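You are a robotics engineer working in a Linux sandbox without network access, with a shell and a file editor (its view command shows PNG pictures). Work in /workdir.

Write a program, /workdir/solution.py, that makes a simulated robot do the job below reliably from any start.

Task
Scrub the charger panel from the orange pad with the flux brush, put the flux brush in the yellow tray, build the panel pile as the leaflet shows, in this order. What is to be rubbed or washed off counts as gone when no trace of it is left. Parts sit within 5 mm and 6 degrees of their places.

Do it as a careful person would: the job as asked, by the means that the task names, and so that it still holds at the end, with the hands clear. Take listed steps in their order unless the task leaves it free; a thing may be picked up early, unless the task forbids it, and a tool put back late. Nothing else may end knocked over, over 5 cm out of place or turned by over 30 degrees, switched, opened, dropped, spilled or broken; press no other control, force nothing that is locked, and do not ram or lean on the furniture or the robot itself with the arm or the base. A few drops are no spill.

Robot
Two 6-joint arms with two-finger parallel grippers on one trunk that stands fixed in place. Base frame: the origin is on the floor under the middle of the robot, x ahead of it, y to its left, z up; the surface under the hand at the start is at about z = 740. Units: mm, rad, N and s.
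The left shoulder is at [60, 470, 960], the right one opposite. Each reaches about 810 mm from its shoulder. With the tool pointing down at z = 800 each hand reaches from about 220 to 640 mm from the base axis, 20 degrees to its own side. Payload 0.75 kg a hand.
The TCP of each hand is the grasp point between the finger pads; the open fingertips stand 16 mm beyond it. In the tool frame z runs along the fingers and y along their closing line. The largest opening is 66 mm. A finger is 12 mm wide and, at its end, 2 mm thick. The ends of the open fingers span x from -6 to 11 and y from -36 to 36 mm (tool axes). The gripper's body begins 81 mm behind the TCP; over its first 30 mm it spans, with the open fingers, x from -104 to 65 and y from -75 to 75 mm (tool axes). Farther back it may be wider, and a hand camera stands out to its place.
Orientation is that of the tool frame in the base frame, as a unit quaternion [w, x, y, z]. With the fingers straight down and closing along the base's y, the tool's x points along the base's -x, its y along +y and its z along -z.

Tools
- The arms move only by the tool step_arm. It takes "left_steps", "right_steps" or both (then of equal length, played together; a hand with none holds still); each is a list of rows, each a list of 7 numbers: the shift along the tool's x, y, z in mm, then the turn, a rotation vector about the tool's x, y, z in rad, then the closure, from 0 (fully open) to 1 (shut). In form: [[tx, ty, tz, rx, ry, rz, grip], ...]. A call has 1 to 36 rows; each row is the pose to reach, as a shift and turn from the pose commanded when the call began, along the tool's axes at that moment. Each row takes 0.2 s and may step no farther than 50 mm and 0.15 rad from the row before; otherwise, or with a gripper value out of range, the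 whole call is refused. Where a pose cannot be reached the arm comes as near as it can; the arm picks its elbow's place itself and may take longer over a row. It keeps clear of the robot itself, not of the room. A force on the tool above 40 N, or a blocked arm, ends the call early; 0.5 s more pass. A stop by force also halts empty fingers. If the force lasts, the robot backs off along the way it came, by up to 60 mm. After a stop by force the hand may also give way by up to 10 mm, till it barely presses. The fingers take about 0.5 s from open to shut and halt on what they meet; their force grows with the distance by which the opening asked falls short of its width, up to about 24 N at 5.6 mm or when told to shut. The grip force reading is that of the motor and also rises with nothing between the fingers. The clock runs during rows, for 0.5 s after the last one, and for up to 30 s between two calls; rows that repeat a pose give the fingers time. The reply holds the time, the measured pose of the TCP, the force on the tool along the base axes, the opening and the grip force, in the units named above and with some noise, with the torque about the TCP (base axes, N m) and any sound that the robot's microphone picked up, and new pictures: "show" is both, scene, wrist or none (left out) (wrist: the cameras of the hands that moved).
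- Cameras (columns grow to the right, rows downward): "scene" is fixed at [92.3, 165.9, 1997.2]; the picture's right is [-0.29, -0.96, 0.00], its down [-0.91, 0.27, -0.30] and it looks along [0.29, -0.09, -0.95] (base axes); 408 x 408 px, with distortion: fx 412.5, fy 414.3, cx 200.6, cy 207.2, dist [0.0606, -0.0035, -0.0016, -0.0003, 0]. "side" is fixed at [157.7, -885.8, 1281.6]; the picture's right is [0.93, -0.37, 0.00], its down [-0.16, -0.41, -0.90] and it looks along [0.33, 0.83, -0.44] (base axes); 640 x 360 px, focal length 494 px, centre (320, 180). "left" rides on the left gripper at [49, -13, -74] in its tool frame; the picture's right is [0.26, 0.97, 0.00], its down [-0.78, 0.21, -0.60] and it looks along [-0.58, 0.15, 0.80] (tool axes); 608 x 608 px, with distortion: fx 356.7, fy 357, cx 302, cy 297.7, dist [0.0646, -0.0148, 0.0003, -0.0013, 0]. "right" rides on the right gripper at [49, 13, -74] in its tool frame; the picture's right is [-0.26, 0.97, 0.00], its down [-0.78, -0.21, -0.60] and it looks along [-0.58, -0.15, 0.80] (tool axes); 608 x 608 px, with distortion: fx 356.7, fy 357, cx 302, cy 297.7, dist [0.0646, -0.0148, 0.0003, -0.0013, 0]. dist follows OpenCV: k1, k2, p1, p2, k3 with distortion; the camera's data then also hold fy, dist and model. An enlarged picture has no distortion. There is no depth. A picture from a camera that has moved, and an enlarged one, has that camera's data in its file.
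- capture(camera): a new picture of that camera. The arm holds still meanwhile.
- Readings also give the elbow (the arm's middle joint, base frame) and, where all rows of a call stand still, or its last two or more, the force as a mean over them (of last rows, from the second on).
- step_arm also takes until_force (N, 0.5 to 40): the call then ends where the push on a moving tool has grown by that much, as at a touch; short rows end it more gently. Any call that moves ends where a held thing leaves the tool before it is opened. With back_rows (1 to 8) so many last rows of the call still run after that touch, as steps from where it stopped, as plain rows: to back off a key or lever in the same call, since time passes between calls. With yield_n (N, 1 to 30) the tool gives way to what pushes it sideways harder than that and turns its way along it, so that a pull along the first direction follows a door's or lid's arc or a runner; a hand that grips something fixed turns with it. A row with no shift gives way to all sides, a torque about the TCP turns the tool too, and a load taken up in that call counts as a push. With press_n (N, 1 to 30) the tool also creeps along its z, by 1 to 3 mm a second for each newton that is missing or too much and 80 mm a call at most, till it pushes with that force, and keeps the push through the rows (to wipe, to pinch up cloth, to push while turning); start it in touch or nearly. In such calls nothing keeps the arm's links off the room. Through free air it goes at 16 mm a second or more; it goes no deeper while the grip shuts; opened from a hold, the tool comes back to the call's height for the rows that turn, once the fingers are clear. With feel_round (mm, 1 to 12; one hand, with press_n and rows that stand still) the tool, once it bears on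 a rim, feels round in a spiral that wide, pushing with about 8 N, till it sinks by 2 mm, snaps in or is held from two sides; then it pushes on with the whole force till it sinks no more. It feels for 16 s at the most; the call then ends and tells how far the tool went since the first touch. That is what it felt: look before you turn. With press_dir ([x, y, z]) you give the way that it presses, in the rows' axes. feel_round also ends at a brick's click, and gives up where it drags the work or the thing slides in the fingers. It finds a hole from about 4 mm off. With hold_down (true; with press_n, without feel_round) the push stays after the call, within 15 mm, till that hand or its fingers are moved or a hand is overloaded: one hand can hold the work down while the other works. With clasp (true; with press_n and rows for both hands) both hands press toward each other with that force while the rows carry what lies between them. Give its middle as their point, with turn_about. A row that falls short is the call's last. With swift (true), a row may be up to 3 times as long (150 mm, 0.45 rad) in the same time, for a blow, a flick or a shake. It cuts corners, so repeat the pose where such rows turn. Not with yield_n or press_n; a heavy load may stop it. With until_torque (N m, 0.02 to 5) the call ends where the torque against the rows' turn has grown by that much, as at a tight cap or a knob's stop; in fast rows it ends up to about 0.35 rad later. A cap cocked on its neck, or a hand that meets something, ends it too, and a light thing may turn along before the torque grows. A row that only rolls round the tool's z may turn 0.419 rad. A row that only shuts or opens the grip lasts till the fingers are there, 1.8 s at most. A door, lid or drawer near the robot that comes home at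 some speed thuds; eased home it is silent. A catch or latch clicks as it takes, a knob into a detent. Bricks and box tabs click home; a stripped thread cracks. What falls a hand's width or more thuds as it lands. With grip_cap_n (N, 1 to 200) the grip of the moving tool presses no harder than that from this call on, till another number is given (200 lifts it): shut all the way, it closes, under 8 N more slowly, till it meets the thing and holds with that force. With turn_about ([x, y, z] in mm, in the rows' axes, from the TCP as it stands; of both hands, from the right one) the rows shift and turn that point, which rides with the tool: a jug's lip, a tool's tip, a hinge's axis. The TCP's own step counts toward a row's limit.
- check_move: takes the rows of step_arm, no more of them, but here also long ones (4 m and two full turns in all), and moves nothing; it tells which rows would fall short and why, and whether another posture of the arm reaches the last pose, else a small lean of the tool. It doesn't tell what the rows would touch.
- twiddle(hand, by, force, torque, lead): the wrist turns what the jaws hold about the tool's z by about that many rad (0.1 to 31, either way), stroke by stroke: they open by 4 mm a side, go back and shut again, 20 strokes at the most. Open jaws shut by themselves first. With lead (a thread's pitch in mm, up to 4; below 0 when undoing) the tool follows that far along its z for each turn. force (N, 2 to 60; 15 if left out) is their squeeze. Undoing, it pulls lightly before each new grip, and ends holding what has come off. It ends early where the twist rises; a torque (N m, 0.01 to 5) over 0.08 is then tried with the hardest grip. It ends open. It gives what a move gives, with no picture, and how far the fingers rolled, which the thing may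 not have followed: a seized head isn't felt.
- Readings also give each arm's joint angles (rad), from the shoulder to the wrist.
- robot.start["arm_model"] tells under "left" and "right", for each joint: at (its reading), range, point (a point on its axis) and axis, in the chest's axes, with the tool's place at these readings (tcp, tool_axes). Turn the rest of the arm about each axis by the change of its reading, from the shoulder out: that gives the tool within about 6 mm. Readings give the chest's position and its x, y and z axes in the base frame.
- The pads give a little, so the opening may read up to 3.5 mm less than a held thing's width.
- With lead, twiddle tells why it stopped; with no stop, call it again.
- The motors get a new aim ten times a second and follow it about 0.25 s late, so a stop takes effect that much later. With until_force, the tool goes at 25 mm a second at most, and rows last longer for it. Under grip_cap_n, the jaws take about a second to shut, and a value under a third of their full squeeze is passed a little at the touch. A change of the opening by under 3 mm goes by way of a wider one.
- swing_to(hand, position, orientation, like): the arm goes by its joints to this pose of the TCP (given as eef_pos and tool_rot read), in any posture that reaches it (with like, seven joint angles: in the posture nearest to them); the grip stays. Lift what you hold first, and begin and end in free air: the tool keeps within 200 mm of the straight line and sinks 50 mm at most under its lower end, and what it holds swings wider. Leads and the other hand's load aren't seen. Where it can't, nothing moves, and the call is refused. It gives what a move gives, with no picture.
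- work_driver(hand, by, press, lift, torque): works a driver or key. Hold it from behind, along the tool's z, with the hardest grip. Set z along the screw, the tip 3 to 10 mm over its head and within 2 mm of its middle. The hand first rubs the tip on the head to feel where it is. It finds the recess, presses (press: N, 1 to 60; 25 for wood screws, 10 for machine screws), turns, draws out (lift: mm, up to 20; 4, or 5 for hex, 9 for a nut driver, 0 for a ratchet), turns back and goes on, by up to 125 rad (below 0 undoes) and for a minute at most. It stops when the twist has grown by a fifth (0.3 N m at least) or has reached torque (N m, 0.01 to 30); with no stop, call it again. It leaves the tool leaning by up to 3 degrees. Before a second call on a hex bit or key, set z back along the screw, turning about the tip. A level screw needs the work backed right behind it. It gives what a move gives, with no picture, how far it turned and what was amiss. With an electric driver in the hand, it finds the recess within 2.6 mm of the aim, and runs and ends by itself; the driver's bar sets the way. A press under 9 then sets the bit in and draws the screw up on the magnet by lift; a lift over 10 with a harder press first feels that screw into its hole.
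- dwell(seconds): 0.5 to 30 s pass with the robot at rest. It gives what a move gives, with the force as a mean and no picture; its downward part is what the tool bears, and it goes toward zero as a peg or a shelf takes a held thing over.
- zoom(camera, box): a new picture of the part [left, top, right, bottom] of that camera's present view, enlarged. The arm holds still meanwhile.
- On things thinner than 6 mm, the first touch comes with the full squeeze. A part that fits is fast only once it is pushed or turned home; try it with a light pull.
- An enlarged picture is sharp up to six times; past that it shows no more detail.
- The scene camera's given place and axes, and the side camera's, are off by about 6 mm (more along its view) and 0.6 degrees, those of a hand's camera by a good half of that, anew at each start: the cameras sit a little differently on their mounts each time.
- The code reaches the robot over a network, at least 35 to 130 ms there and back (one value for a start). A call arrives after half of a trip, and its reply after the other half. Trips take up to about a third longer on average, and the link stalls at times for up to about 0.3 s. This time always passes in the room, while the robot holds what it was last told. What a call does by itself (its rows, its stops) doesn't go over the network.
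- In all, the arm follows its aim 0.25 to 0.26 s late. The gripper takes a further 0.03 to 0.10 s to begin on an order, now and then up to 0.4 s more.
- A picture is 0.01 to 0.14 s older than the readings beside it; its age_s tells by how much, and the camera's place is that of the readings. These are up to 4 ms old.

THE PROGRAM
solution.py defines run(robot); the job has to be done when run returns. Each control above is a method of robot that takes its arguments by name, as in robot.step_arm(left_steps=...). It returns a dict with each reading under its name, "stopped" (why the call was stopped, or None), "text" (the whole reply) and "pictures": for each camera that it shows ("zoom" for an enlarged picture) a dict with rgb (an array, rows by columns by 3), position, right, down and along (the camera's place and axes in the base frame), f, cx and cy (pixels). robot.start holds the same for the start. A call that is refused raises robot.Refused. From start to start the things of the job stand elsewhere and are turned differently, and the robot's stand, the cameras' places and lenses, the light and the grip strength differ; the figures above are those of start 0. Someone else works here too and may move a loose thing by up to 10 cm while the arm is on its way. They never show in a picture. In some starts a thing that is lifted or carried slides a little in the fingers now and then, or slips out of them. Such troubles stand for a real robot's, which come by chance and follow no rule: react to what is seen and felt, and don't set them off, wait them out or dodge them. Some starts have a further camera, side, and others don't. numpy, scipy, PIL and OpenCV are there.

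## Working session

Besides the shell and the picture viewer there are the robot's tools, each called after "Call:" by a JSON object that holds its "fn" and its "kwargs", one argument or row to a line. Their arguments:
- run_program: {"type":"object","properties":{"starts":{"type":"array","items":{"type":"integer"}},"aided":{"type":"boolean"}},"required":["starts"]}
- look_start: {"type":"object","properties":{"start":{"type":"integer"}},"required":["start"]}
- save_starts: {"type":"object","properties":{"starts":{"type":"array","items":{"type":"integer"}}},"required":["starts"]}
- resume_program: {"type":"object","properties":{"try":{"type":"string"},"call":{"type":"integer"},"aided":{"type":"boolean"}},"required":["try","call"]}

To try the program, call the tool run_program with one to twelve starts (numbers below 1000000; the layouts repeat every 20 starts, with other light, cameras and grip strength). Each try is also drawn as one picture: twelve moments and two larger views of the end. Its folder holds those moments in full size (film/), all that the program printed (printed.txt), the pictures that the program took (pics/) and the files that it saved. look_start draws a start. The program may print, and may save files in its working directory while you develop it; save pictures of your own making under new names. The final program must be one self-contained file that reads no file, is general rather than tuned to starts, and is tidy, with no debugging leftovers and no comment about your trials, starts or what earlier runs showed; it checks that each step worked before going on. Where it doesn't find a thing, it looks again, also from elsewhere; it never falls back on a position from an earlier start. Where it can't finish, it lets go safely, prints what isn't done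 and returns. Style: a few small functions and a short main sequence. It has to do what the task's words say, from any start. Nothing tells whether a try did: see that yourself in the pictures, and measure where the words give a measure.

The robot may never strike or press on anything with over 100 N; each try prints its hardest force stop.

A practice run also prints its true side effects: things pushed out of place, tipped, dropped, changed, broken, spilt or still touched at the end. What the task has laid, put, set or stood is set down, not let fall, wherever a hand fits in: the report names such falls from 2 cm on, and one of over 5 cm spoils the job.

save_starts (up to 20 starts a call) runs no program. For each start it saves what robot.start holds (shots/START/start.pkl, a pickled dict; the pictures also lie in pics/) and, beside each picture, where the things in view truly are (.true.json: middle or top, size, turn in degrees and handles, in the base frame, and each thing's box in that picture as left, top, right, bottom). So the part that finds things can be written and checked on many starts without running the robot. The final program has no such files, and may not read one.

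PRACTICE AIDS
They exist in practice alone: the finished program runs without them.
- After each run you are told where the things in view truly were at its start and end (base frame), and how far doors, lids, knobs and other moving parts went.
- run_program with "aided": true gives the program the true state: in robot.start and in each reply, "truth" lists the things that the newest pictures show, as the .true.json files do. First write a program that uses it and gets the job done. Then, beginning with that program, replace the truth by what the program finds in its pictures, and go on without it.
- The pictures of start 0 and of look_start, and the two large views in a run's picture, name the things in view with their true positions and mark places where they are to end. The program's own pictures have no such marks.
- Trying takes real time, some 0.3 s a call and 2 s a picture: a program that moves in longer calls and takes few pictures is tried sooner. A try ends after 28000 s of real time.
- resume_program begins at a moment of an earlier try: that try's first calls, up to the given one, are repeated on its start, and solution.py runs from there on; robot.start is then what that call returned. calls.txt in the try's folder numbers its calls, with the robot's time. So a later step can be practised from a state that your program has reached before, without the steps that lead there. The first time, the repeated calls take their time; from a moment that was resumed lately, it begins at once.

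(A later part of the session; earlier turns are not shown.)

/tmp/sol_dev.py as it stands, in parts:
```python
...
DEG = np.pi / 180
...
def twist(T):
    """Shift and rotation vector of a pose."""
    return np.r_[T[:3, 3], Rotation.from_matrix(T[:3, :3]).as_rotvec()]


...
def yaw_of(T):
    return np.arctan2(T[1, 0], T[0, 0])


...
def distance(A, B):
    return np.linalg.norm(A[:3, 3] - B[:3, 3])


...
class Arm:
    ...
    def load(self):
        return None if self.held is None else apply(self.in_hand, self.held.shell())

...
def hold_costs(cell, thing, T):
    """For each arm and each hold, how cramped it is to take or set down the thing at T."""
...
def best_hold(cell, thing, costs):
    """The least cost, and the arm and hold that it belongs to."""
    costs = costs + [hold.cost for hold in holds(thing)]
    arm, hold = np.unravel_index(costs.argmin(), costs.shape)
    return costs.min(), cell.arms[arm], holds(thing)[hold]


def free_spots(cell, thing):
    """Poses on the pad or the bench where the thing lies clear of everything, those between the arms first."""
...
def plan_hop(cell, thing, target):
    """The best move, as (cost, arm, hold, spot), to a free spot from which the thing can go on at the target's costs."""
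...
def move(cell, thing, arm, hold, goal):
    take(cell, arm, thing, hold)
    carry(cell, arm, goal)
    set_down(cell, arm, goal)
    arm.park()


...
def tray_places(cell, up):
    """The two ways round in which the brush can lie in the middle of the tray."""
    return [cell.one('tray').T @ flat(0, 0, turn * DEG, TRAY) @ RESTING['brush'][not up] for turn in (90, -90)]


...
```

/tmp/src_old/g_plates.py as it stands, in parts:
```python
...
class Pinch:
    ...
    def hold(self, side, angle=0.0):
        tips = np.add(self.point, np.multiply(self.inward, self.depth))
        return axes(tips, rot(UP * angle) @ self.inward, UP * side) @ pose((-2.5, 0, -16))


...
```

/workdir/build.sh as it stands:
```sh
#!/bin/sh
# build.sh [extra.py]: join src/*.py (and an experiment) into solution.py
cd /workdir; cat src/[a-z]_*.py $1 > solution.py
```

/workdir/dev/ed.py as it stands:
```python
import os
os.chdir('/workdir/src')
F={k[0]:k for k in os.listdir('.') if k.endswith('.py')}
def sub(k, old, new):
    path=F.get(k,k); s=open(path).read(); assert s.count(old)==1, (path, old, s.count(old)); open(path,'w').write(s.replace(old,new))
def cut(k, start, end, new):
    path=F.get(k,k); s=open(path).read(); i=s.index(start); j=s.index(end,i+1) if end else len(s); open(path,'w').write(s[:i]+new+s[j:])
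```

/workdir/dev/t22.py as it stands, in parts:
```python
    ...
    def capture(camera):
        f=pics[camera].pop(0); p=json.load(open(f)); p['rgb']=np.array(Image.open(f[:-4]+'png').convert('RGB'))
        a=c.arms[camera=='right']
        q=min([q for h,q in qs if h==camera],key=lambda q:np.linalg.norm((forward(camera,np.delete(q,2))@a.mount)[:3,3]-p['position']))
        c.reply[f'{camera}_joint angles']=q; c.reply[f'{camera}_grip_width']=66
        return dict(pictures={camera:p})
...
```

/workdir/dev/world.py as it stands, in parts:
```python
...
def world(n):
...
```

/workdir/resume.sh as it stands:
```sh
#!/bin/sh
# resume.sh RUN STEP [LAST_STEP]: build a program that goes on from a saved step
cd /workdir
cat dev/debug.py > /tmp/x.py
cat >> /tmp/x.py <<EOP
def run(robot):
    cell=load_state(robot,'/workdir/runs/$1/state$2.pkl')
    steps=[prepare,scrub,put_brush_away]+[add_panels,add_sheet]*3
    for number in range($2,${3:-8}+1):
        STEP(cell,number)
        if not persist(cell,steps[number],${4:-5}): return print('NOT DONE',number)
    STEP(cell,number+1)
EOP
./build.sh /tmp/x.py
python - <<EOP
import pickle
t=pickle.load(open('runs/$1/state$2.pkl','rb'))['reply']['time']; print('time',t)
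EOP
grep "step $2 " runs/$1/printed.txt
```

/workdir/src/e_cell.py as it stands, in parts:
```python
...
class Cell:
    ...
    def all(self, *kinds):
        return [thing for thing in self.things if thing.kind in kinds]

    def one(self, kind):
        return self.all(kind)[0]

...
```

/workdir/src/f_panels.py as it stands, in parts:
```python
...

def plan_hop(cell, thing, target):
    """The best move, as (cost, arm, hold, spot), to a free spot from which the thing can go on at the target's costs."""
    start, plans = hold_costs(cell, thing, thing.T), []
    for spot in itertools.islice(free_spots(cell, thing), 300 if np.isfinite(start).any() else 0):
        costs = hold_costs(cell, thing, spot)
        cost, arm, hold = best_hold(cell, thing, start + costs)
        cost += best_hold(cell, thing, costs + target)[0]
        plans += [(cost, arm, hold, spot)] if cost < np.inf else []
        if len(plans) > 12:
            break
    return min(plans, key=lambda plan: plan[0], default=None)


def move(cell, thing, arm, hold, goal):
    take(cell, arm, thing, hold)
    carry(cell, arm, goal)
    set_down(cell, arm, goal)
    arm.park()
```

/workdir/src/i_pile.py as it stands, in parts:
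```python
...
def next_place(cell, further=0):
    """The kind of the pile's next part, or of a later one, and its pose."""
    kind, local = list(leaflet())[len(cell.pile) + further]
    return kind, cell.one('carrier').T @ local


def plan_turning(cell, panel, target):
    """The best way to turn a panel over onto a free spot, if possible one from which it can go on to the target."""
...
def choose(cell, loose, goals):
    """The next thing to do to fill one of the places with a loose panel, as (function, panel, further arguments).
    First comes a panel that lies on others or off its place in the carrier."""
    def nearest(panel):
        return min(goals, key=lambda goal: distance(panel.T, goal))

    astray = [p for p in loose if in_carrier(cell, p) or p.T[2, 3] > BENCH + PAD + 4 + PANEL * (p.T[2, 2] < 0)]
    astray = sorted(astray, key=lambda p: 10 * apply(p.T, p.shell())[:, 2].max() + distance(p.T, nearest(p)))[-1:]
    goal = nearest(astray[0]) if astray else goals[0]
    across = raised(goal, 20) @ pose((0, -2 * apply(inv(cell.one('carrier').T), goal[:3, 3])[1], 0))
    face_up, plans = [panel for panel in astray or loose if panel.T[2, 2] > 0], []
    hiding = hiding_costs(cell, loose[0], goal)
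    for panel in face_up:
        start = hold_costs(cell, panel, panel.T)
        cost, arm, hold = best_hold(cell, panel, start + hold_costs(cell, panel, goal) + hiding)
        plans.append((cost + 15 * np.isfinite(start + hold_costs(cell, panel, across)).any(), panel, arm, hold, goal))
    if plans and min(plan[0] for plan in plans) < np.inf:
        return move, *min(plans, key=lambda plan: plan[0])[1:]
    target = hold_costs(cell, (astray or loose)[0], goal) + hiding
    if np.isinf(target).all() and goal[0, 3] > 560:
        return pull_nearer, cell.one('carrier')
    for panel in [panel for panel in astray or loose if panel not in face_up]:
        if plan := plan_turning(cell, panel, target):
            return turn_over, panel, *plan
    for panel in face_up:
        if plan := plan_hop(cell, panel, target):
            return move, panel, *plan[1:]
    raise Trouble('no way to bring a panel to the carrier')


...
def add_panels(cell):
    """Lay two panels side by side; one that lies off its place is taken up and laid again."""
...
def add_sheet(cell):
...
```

Call:
{"fn": "resume_program", "kwargs": {
  "try": "037_start28",
  "call": 492
}}

```text
start 28: the program ran to its end; ended at 900 s after 19 calls; force stops 0; side effects: pile cover is still touched; picture: runs/041_start28/film.png
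truly, at the start (base frame, mm): flux brush middle [310.0, -171.0, 747.0], turned 89.0 degrees; charger panel middle [332.0, 99.0, 754.0], turned 99.0 degrees; yellow tray top [561.0, -311.0, 744.0], turned -81.0 degrees; panel carrier middle [557.0, 100.0, 778.0], turned -85.0 degrees; charger panel middle [419.0, -137.0, 749.0], turned -82.0 degrees; charger panel middle [607.0, -127.0, 749.0], turned -55.0 degrees; separator sheet middle [527.0, 439.0, 838.0], turned -11.0 degrees; charger panel middle [336.0, 419.0, 749.0], turned 100.0 degrees; charger panel middle [453.0, 315.0, 749.0], turned -89.0 degrees; separator sheet middle [535.0, 479.0, 838.0], turned -11.0 degrees; charger panel middle [573.0, 315.0, 749.0], turned -92.0 degrees; cardboard cover middle [543.0, 521.0, 838.0], turned -11.0 degrees; orange pad middle [332.0, 99.0, 742.0], turned -83.0 degrees; yellow tray middle [561.0, -311.0, 750.0], turned -81.0 degrees
truly, at the end (base frame, mm): flux brush middle [567.0, -312.0, 751.0], turned -174.0 degrees; charger panel middle [510.0, 94.0, 796.0], turned -85.0 degrees; yellow tray top [561.0, -311.0, 744.0], turned -81.0 degrees; panel carrier middle [557.0, 100.0, 778.0], turned -85.0 degrees; charger panel middle [511.0, 95.0, 775.0], turned -85.0 degrees; separator sheet middle [556.0, 99.0, 765.0], turned -85.0 degrees; charger panel middle [602.0, 104.0, 755.0], turned -86.0 degrees; charger panel middle [603.0, 105.0, 775.0], turned -85.0 degrees; separator sheet middle [556.0, 99.0, 785.0], turned -85.0 degrees; charger panel middle [509.0, 97.0, 755.0], turned -85.0 degrees; charger panel middle [603.0, 102.0, 796.0], turned -84.0 degrees; cardboard cover middle [558.0, 100.0, 812.0], turned -84.0 degrees; orange pad middle [332.0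, 99.0, 742.0], turned -83.0 degrees; leaflet middle [808.0, 154.0, 873.0], turned -92.0 degrees; sheet holder middle [535.0, 482.0, 762.0], turned -101.0 degrees; yellow tray middle [561.0, -311.0, 750.0], turned -81.0 degrees
===== step 8 t=867.5 calls=0 cpu=0 wall=23:28:42
left Pinch(point=(0, 93, 0), inward=(0, -1, 0), span=172, sink=11, angle=np.float64(0.0), side=-1) 10.0 22.0
look 1 cover 19/21 [ 0.1  2.3 -0.   0.1 -0.1  0.9]
at sheet t=876 off [-1.1  1.   1.2  0.2  0.1 -0. ] F [1.5, 0.5, 4.2]
width 2.9
look 2 carrier 21/22 [ 0.   0.7  0.   0.   0.  -0. ]
look 3 cover 31/32 [ 1.2 -0.   0.1 -0.1  0.1  0.1]
above t=893 off [ 0.7  0.4 -0.9  0.4  0.1  0. ] F [3.1, -6.9, -9.5]
down t=895 off [ 2.  -2.3  3.7 -0.5 -0.1  0.1] F [-4.8, 9.4, 5.2]
down t=896 off [-0.8  1.6  0.5 -0.3 -0.2  0.2] F [1.9, -2.2, 2.9]
low t=900 off [ 0.7 -0.3  4.8 -0.4 -0.5  0.2] F [-0.8, -0.5, -7.6]
Stopped on purpose.
```

```bash
cd /workdir && ./resume.sh 037_start28 8 8 1 >/dev/null; cat >> solution.py <<'E'
_run=run
def run(robot):
    _run(robot)
    robot.dwell(seconds=10)
    r=robot.capture(camera='scene')
    for t in r.get('truth',[]):
        if 'centre' in t: print('END',t['name'],t['centre'],t['yaw'],t['tilt'])
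    print('end of program')
E
```

```text
(no output)
```

Call:
{"fn": "resume_program", "kwargs": {
  "try": "037_start28",
  "call": 492,
  "aided": true
}}

```text
start 28: the simulator could not run this start; take another
```

```bash
cd /workdir; tail -26 runs/042_start28/printed.txt | cut -c1-260
```

```text
look 2 carrier 18/22 [ 0.3 -2.  -0.   0.   0.   0. ]
look 3 cover 29/32 [ 0.9 -0.6  0.1 -0.3  0.3  0.1]
above t=893 off [ 0.8 -0.1  1.9 -0.3 -0.3  0.2] F [2.5, -3.7, 0.0]
down t=895 off [ 1.7 -2.6  1.1 -0.5 -0.5 -0.1] F [-1.2, 3.3, 4.9]
down t=896 off [-0.9  1.1 -2.7  0.  -0.4  0. ] F [0.8, -2.9, 2.0]
low t=900 off [-0.3 -1.2  2.2 -0.3 -0.  -0.2] F [-1.0, 1.0, -7.5]
snap 4
free t=902 off [-0.9  2.2 -1.3  0.  -0.2  0.1] F [1.2, -2.5, 3.8]
look 5 carrier 32/35 [-0.1  0.6  0.   0.  -0.  -0. ]
off carrier [0. 0. 0. 0. 0. 0.]
look 6 cover 34/34 [-0.9 -0.   0.   0.  -0.  -0.1]
off cover [   0.61   -0.9    66.6  -180.      0.11   -0.  ]
   TRUE carrier [557.0, 100.0, 778.0] -85.0 [('char', [1.9, -47.3, 56.0], 0.0, 0), ('char', [1.0, -46.3, 35.0], 0.0, 0), ('sepa', [0.9, -1.1, 25.0], 0.0, 180), ('char', [-0.1, 45.2, 15.0], -1.0, 0), ('char', [-1.0, 46.3, 35.0], 0.0, 0), ('sepa', [0.9, -1.1, 45
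===== step 9 t=908.6 calls=25 cpu=3 wall=23:32:49
END flux brush [567.0, -312.0, 751.0] -174.0 90
END charger panel [510.0, 94.0, 796.0] -85.0 0
END panel carrier [557.0, 100.0, 778.0] -85.0 0
END charger panel [511.0, 95.0, 775.0] -85.0 0
END separator sheet [556.0, 99.0, 765.0] -85.0 180
END charger panel [602.0, 104.0, 755.0] -86.0 0
END charger panel [603.0, 105.0, 775.0] -85.0 0
END separator sheet [556.0, 99.0, 785.0] -85.0 180
END charger panel [509.0, 97.0, 755.0] -85.0 0
END charger panel [603.0, 102.0, 796.0] -84.0 0
END cardboard cover [555.0, 100.0, 807.0] -85.0 180
end of program
```

```bash
cd /workdir && cat > dev/t24.py <<'E'
from world import *
import os
for r in '031_start21 031_start44 033_start23 033_start30 034_start25 034_start38 034_start39 034_start46 034_start51 035_start28 035_start29 035_start40 035_start41 035_start42 037_start53 037_start55 037_start57 037_start54'.split():
    d=f'/workdir/runs/{r}'; fs=sorted(glob.glob(d+'/state*.pkl'),key=lambda f:int(f.split('state')[-1][:-4]))
    s1=pickle.load(open(fs[1],'rb')); s=pickle.load(open(fs[-1],'rb'))
    ps=[(i,T) for i,(k,T) in enumerate(s1['things']) if k=='panel']
    C=[T for k,T in s1['things'] if k=='carrier'][0]
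    def name(i):
        T=s1['things'][i][1]; k=s1['things'][i][0]
        if k!='panel': return k[:3]
        if T[2,2]<0: return 'SCRUB'
        side=[j for j,U in sorted(ps,key=lambda p:p[1][0,3]) if U[2,2]>0 and (U[1,3]>C[1,3])==(T[1,3]>C[1,3])]
        return ('L' if T[1,3]>C[1,3] else 'R')+str(side.index(i))
    print(r,'ok  ' if os.path.exists(d+'/calls.txt') else 'VOID',f'{yaw_of(C)/DEG:5.0f}',' '.join(name(i) for i in s['pile']))
E
cd dev && python t24.py
```

```text
031_start21 VOID   -88 L1 L2 sep L0 R0 sep SCRUB R1
031_start44 ok     -87 R0 L0 sep R1 L1 sep L2 SCRUB
033_start23 VOID   -90 R1 R0 sep SCRUB L0 sep L2 L1
033_start30 VOID  -102 L1 L2 sep L0 R0 sep SCRUB R1
034_start25 ok     -93 L2 L1 sep R0 L0 sep R1 SCRUB
034_start38 VOID   -92 L1 L0 sep L2 R1 sep SCRUB R0
034_start39 ok     -83 R0 L2 sep R1 L0 sep L1 SCRUB
034_start46 VOID   103 L1 SCRUB sep L0 R0 sep R1 L2
034_start51 VOID   -83 R0 SCRUB sep L0 L2 sep L1 R1
035_start28 VOID   -85 L0 L1 sep L2 R0 sep SCRUB R1 cov
035_start29 ok     -84 R1 L2 sep L1 R0 sep L0 SCRUB cov
035_start40 VOID   -88 L1 L2 sep L0 R1 sep SCRUB R0 cov
035_start41 VOID   -88 L1 L2 sep L0 R0 sep SCRUB R1 cov
035_start42 ok     -96 L0 L1 sep L2 R0 sep R1 SCRUB cov
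037_start53 ok     -90 R0 R1 sep L2 L0 sep L1 SCRUB cov
037_start55 VOID   -90 L0 L2 sep L1 R0 sep SCRUB R1 cov
037_start57 ok     -97 L0 L1 sep L2 R1 sep R0 SCRUB cov
037_start54 ok       0 L1 R1 sep L0 SCRUB sep L2 R0
```

```bash
cd /workdir/dev && python - <<'E'
from ed import *
sub('i','''    for panel in [panel for panel in astray or loose if panel not in face_up]:
        if plan := plan_turning(cell, panel, target):
            return turn_over, panel, *plan
    for panel in face_up:
        if plan := plan_hop(cell, panel, target):
            return move, panel, *plan[1:]
''','''    for panel in face_up:
        if plan := plan_hop(cell, panel, target):
            return move, panel, *plan[1:]
    for panel in sorted([panel for panel in astray or loose if panel not in face_up], key=lambda p: -distance(p.T, cell.one('pad').T)):
        if plan := plan_turning(cell, panel, target):
            return turn_over, panel, *plan
''')
sub('i','''    First comes a panel that lies on others or off its place in the carrier."""''','''    First comes a panel that lies on others or off its place in the carrier, last the scrubbed one."""''')
E
cd /workdir && ./build.sh dev/debug.py && cd dev && (timeout 560 python t10.py 0 1 2 3 4 5 6 7 8 9 > /tmp/a.txt 2>&1 &) ; timeout 560 python t10.py 10 11 12 13 14 15 16 17 18 19 | grep -v "^bench" ; sleep 20; grep -v "^bench" /tmp/a.txt
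```

```text
10 L10h0 L11h0 <l x0 a0 20,28> L10h2 R14h0 <l x0 a0 15,22> R2hop(360,-150,180) L14h0 FLIPL(80,-32)->(350,14,93) L6h0 <l x0 a0 10,22> 14s
11 R14h0 R3hop(420,-270,0) R6h2 <l x-22 a20 20,34> R18h0 L2hop(420,120,-30) R10h0 <l x0 a20 20,22> L6hop(420,120,-60) R14h0 FLIPR(-8,-43)->(396,-87,-96) R6h3 <l x-22 a20 10,22> 67s
12 L6h0 L3h0 <l x0 a0 20,28> L10h0 L6h0 <l x0 a0 15,22> R6hop(360,-30,180) L6h0 FLIPL(80,-32)->(346,132,-99) L3h0 <l x0 a0 10,22> 14s
13 R7h0 L3h3 <l x0 a0 20,28> R7h0 L6h0 <l x0 a0 15,22> L10h0 FLIPR(-80,32)->(276,-27,88) R6h0 <l x0 a0 15,22> 15s
14 L6h0 R14h0 <l x0 a0 20,28> L6h0 R10h0 <l x0 a0 15,22> L2hop(360,180,150) L6h0 FLIPL(80,-32)->(323,3,91) R10h5 <l x0 a0 10,22> 20s
15 L6h0 L2h0 <l x0 a0 20,34> L18h0 L3h0 <l x0 a0 15,22> R3hop(270,-90,-90) L6h0 FLIPL(80,-32)->(305,105,88) L2h0 <l x0 a0 15,22> 19s
16 R18h0 L3h0 <l x0 a0 15,22> R18h0 L3h0 <l x0 a0 10,22> L10h7 FLIPL(80,-32)->(321,56,90) L3h0 <l x0 a0 10,22> 11s
17 L3h0 L2h0 <l x0 a0 20,28> L3h0 R18h0 <l x0 a0 15,22> R22h0 FLIPR(-80,32)->(297,93,100) L2h0 <l x0 a20 10,22> 13s
18 L14h0 L10h0 <l x0 a0 20,28> L10h0 R18h0 <l x0 a0 15,22> R3hop(390,-150,-150) L14h0 FLIPL(32,-43)->(364,26,-106) L6h0 <l x22 a0 10,22> 16s
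19 R3h3 R2h0 <l x-22 a0 25,31> R6h0 L7h0 <l x-22 a0 20,22> L14h0 FLIPR(-80,32)->(288,-60,90) R2h0 <l x-22 a0 15,22> 17s
0 L18h0 L10h0 <l x0 a0 20,34> L18h0 R14h0 <l x0 a0 15,22> FLIPL(-8,-43)->(389,37,-87) L14h0 R2hop(389,37,-87) L7h0 <l x0 a0 10,22> 61s
1 L18h0 L10h2 <l x0 a0 20,28> L14h0 R2hop(420,-150,-150) L14h0 <l x0 a0 15,22> R6hop(450,-150,-120) L22h0 FLIPL(-8,-43)->(370,33,-92) L7h0 <l x0 a0 10,22> 115s
2 L6h0 L3h0 <l x0 a0 20,28> L6h0 R14h0 <l x0 a0 15,22> R22h0 FLIPR(-80,32)->(286,70,92) L3h0 <l x0 a0 15,22> 14s
```

```bash
cd /workdir; grep -v "^bench" /tmp/a.txt; pgrep -af t10.py; grep -n "last the scrubbed" src/i_pile.py
```

```text
0 L18h0 L10h0 <l x0 a0 20,34> L18h0 R14h0 <l x0 a0 15,22> FLIPL(-8,-43)->(389,37,-87) L14h0 R2hop(389,37,-87) L7h0 <l x0 a0 10,22> 61s
1 L18h0 L10h2 <l x0 a0 20,28> L14h0 R2hop(420,-150,-150) L14h0 <l x0 a0 15,22> R6hop(450,-150,-120) L22h0 FLIPL(-8,-43)->(370,33,-92) L7h0 <l x0 a0 10,22> 115s
2 L6h0 L3h0 <l x0 a0 20,28> L6h0 R14h0 <l x0 a0 15,22> R22h0 FLIPR(-80,32)->(286,70,92) L3h0 <l x0 a0 15,22> 14s
3 R14h0 R3h0 <l x-44 a0 20,28> L2hop(390,120,-90) R14h0 L2hop(390,120,-60) R6h0 <l x-44 a0 15,22> L10hop(390,120,-60) R14h0 FLIPR(-8,-43)->(385,-81,-94) R3h0 <l x0 a-20 10,22> 70s
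4 R3h0 R3h0 <l x0 a0 25,37> L3h0 L3h0 <l x0 a0 20,28> L6h0 FLIPR(-80,32)->(270,-180,180) R3h0 <l x0 a0 15,22> 22s
5 L6h0 L3h0 <l x0 a0 20,28> L6h0 R18h0 <l x0 a0 15,22> R30h0 FLIPL(80,-32)->(290,104,77) L3h0 <l x0 a-20 10,22> 13s
6 L6h0 L18h0 <l x-22 a0 20,28> R2hop(420,-150,30) R18h0 R3hop(390,-180,60) L22h0 <l x-22 a0 15,22> L3hop(420,210,0) L7h0 FLIPR(-80,32)->(389,27,85) L18h0 <l x0 a0 20,22> 94s
7 R18h0 L10h0 <l x0 a0 20,34> R14h0 L10h0 <l x0 a0 15,22> L18h0 FLIPR(32,-43)->(388,-10,-90) R6h0 <l x0 a0 10,22> 10s
8 L7h3 L6h0 <l x0 a0 20,28> L7h2 L18h0 <l x0 a0 15,22> R6hop(390,-90,-90) L7h1 FLIPL(80,-32)->(332,99,97) L6h0 <l x0 a0 10,22> 17s
9 R10h1 L6h1 <l x0 a0 20,28> L14h0 R11h0 <l x0 a0 20,22> L22h0 FLIPL(80,-32)->(300,2,76) R6h3 <l x-22 a20 10,22> 15s
81:    First comes a panel that lies on others or off its place in the carrier, last the scrubbed one."""
```

```bash
cd /workdir/dev && cat > t25.py <<'E'
from world import *
import time
S.SAY=lambda *a: None
c=world(0); c.one('brush').T=tray_places(c,True)[0]
log=[]
def fake_move(cell,thing,arm,hold,T): print('move',thing.T[:2,3].round(),arm.hand,hold.cost); thing.T=T
def fake_sheet(cell,s,goal): s.T=goal
S.move=fake_move; S.move_sheet=fake_sheet; S.look_into_carrier=lambda c:None
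for _ in range(2): add_panels(c); add_sheet(c)
p=[p for p in c.all('panel') if p not in c.pile and p.T[2,2]>0][0]
print(twist(p.T).round(1))
goal=next_place(c)[1]
target=hold_costs(c,p,goal); print('target finite',np.isfinite(target).sum(1))
start=hold_costs(c,p,p.T); print('start finite',np.isfinite(start).sum(1))
spots=list(free_spots(c,p)); print(len(spots))
for k,T in enumerate(spots):
    costs=hold_costs(c,p,T); a=best_hold(c,p,start+costs); b=best_hold(c,p,costs+target)
    if k%40==0 or a[0]+b[0]<np.inf: print(k,T[:2,3],round(yaw_of(T)/DEG),np.isfinite(costs).sum(1),round(a[0],1),a[1].hand,round(b[0],1),b[1].hand)
E
timeout 500 python t25.py 2>&1 | head -70
```

```text
move [509. 246.] left 17.583077387389594
move [647. 261.] left 9.798205946539738
move [375. 246.] left 18.114261506716883
move [ 608. -192.] right 13.583077387389592
[ 477.  -185.   740.     0.     0.     1.5]
target finite [9 0]
start finite [  0 119]
476
0 [ 420. -150.] 0 [  3 145] 2.0 right inf left
40 [ 390. -210.] 90 [  0 167] 2.0 right inf left
80 [ 450. -210.] 60 [  0 151] 2.0 right inf left
120 [ 480. -210.] -120 [  0 144] 2.0 right inf left
160 [420. 240.] -60 [153   0] inf left 14.0 left
200 [450. 240.] 0 [145   0] inf left 14.0 left
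240 [390. 270.] 60 [108   0] inf left 26.4 left
280 [420. 270.] 90 [158   0] inf left 26.4 left
320 [450. 270.] 0 [149   0] inf left 14.0 left
360 [ 480. -270.] 180 [  0 154] 2.0 right inf left
400 [ 600. -240.] 0 [ 0 82] 2.0 right inf left
440 [570. 270.] 0 [89  0] inf left 16.9 left
```

```bash
cd /workdir/dev && python - <<'E'
from ed import *
cut('f','def plan_hop(','def move(','''def plan_hop(cell, thing, target):
    """The best move, as (cost, arm, hold, spot), to a free spot from which the thing can go on at the target's costs.
    Next best is a spot that brings it within reach of an arm that can serve the target."""
    start, plans = hold_costs(cell, thing, thing.T), []
    target = np.minimum(target, np.where(np.isinf(start).all(1), target.min(1) + 200, np.inf)[:, None])
    for spot in itertools.islice(free_spots(cell, thing), 300 if np.isfinite(start).any() else 0):
        costs = hold_costs(cell, thing, spot)
        cost, arm, hold = best_hold(cell, thing, start + costs)
        cost += best_hold(cell, thing, costs + target)[0]
        plans += [(cost, arm, hold, spot)] if cost < np.inf else []
        if sum(plan[0] < 200 for plan in plans) > 12:
            break
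    return min(plans, key=lambda plan: plan[0], default=None)


''')
E
cd /workdir && ./build.sh dev/debug.py && cd dev && (timeout 400 python t10.py 0 3 > /tmp/a.txt 2>&1 &) ; timeout 400 python t10.py 1 6 | grep -v "^bench" ; grep -v "^bench" /tmp/a.txt
```

```text
1 L18h0 L10h2 <l x0 a0 20,28> L14h0 R2hop(420,-150,-150) L14h0 <l x0 a0 15,22> R6hop(450,-150,-120) L22h0 FLIPL(-8,-43)->(370,33,-92) L7h0 <l x0 a0 10,22> 132s
6 L6h0 L18h0 <l x-22 a0 20,28> R2hop(420,-150,30) R18h0 R3hop(390,-180,60) L22h0 <l x-22 a0 15,22> L3hop(420,210,0) L7h0 FLIPR(-80,32)->(389,27,85) L18h0 <l x0 a0 20,22> 101s
0 L18h0 L10h0 <l x0 a0 20,34> L18h0 R14h0 <l x0 a0 15,22> R2hop(420,-150,180) L18hop(390,240,-90) L14h0 FLIPL(-8,-43)->(389,37,-87) L7h0 <l x0 a0 10,22> 98s
3 R14h0 R3h0 <l x-44 a0 20,28> L2hop(390,120,-90) R14h0 L2hop(390,120,-60) R6h0 <l x-44 a0 15,22> L10hop(390,120,-60) R14h0 FLIPR(-8,-43)->(385,-81,-94) R3h0 <l x0 a-20 10,22> 77s
```

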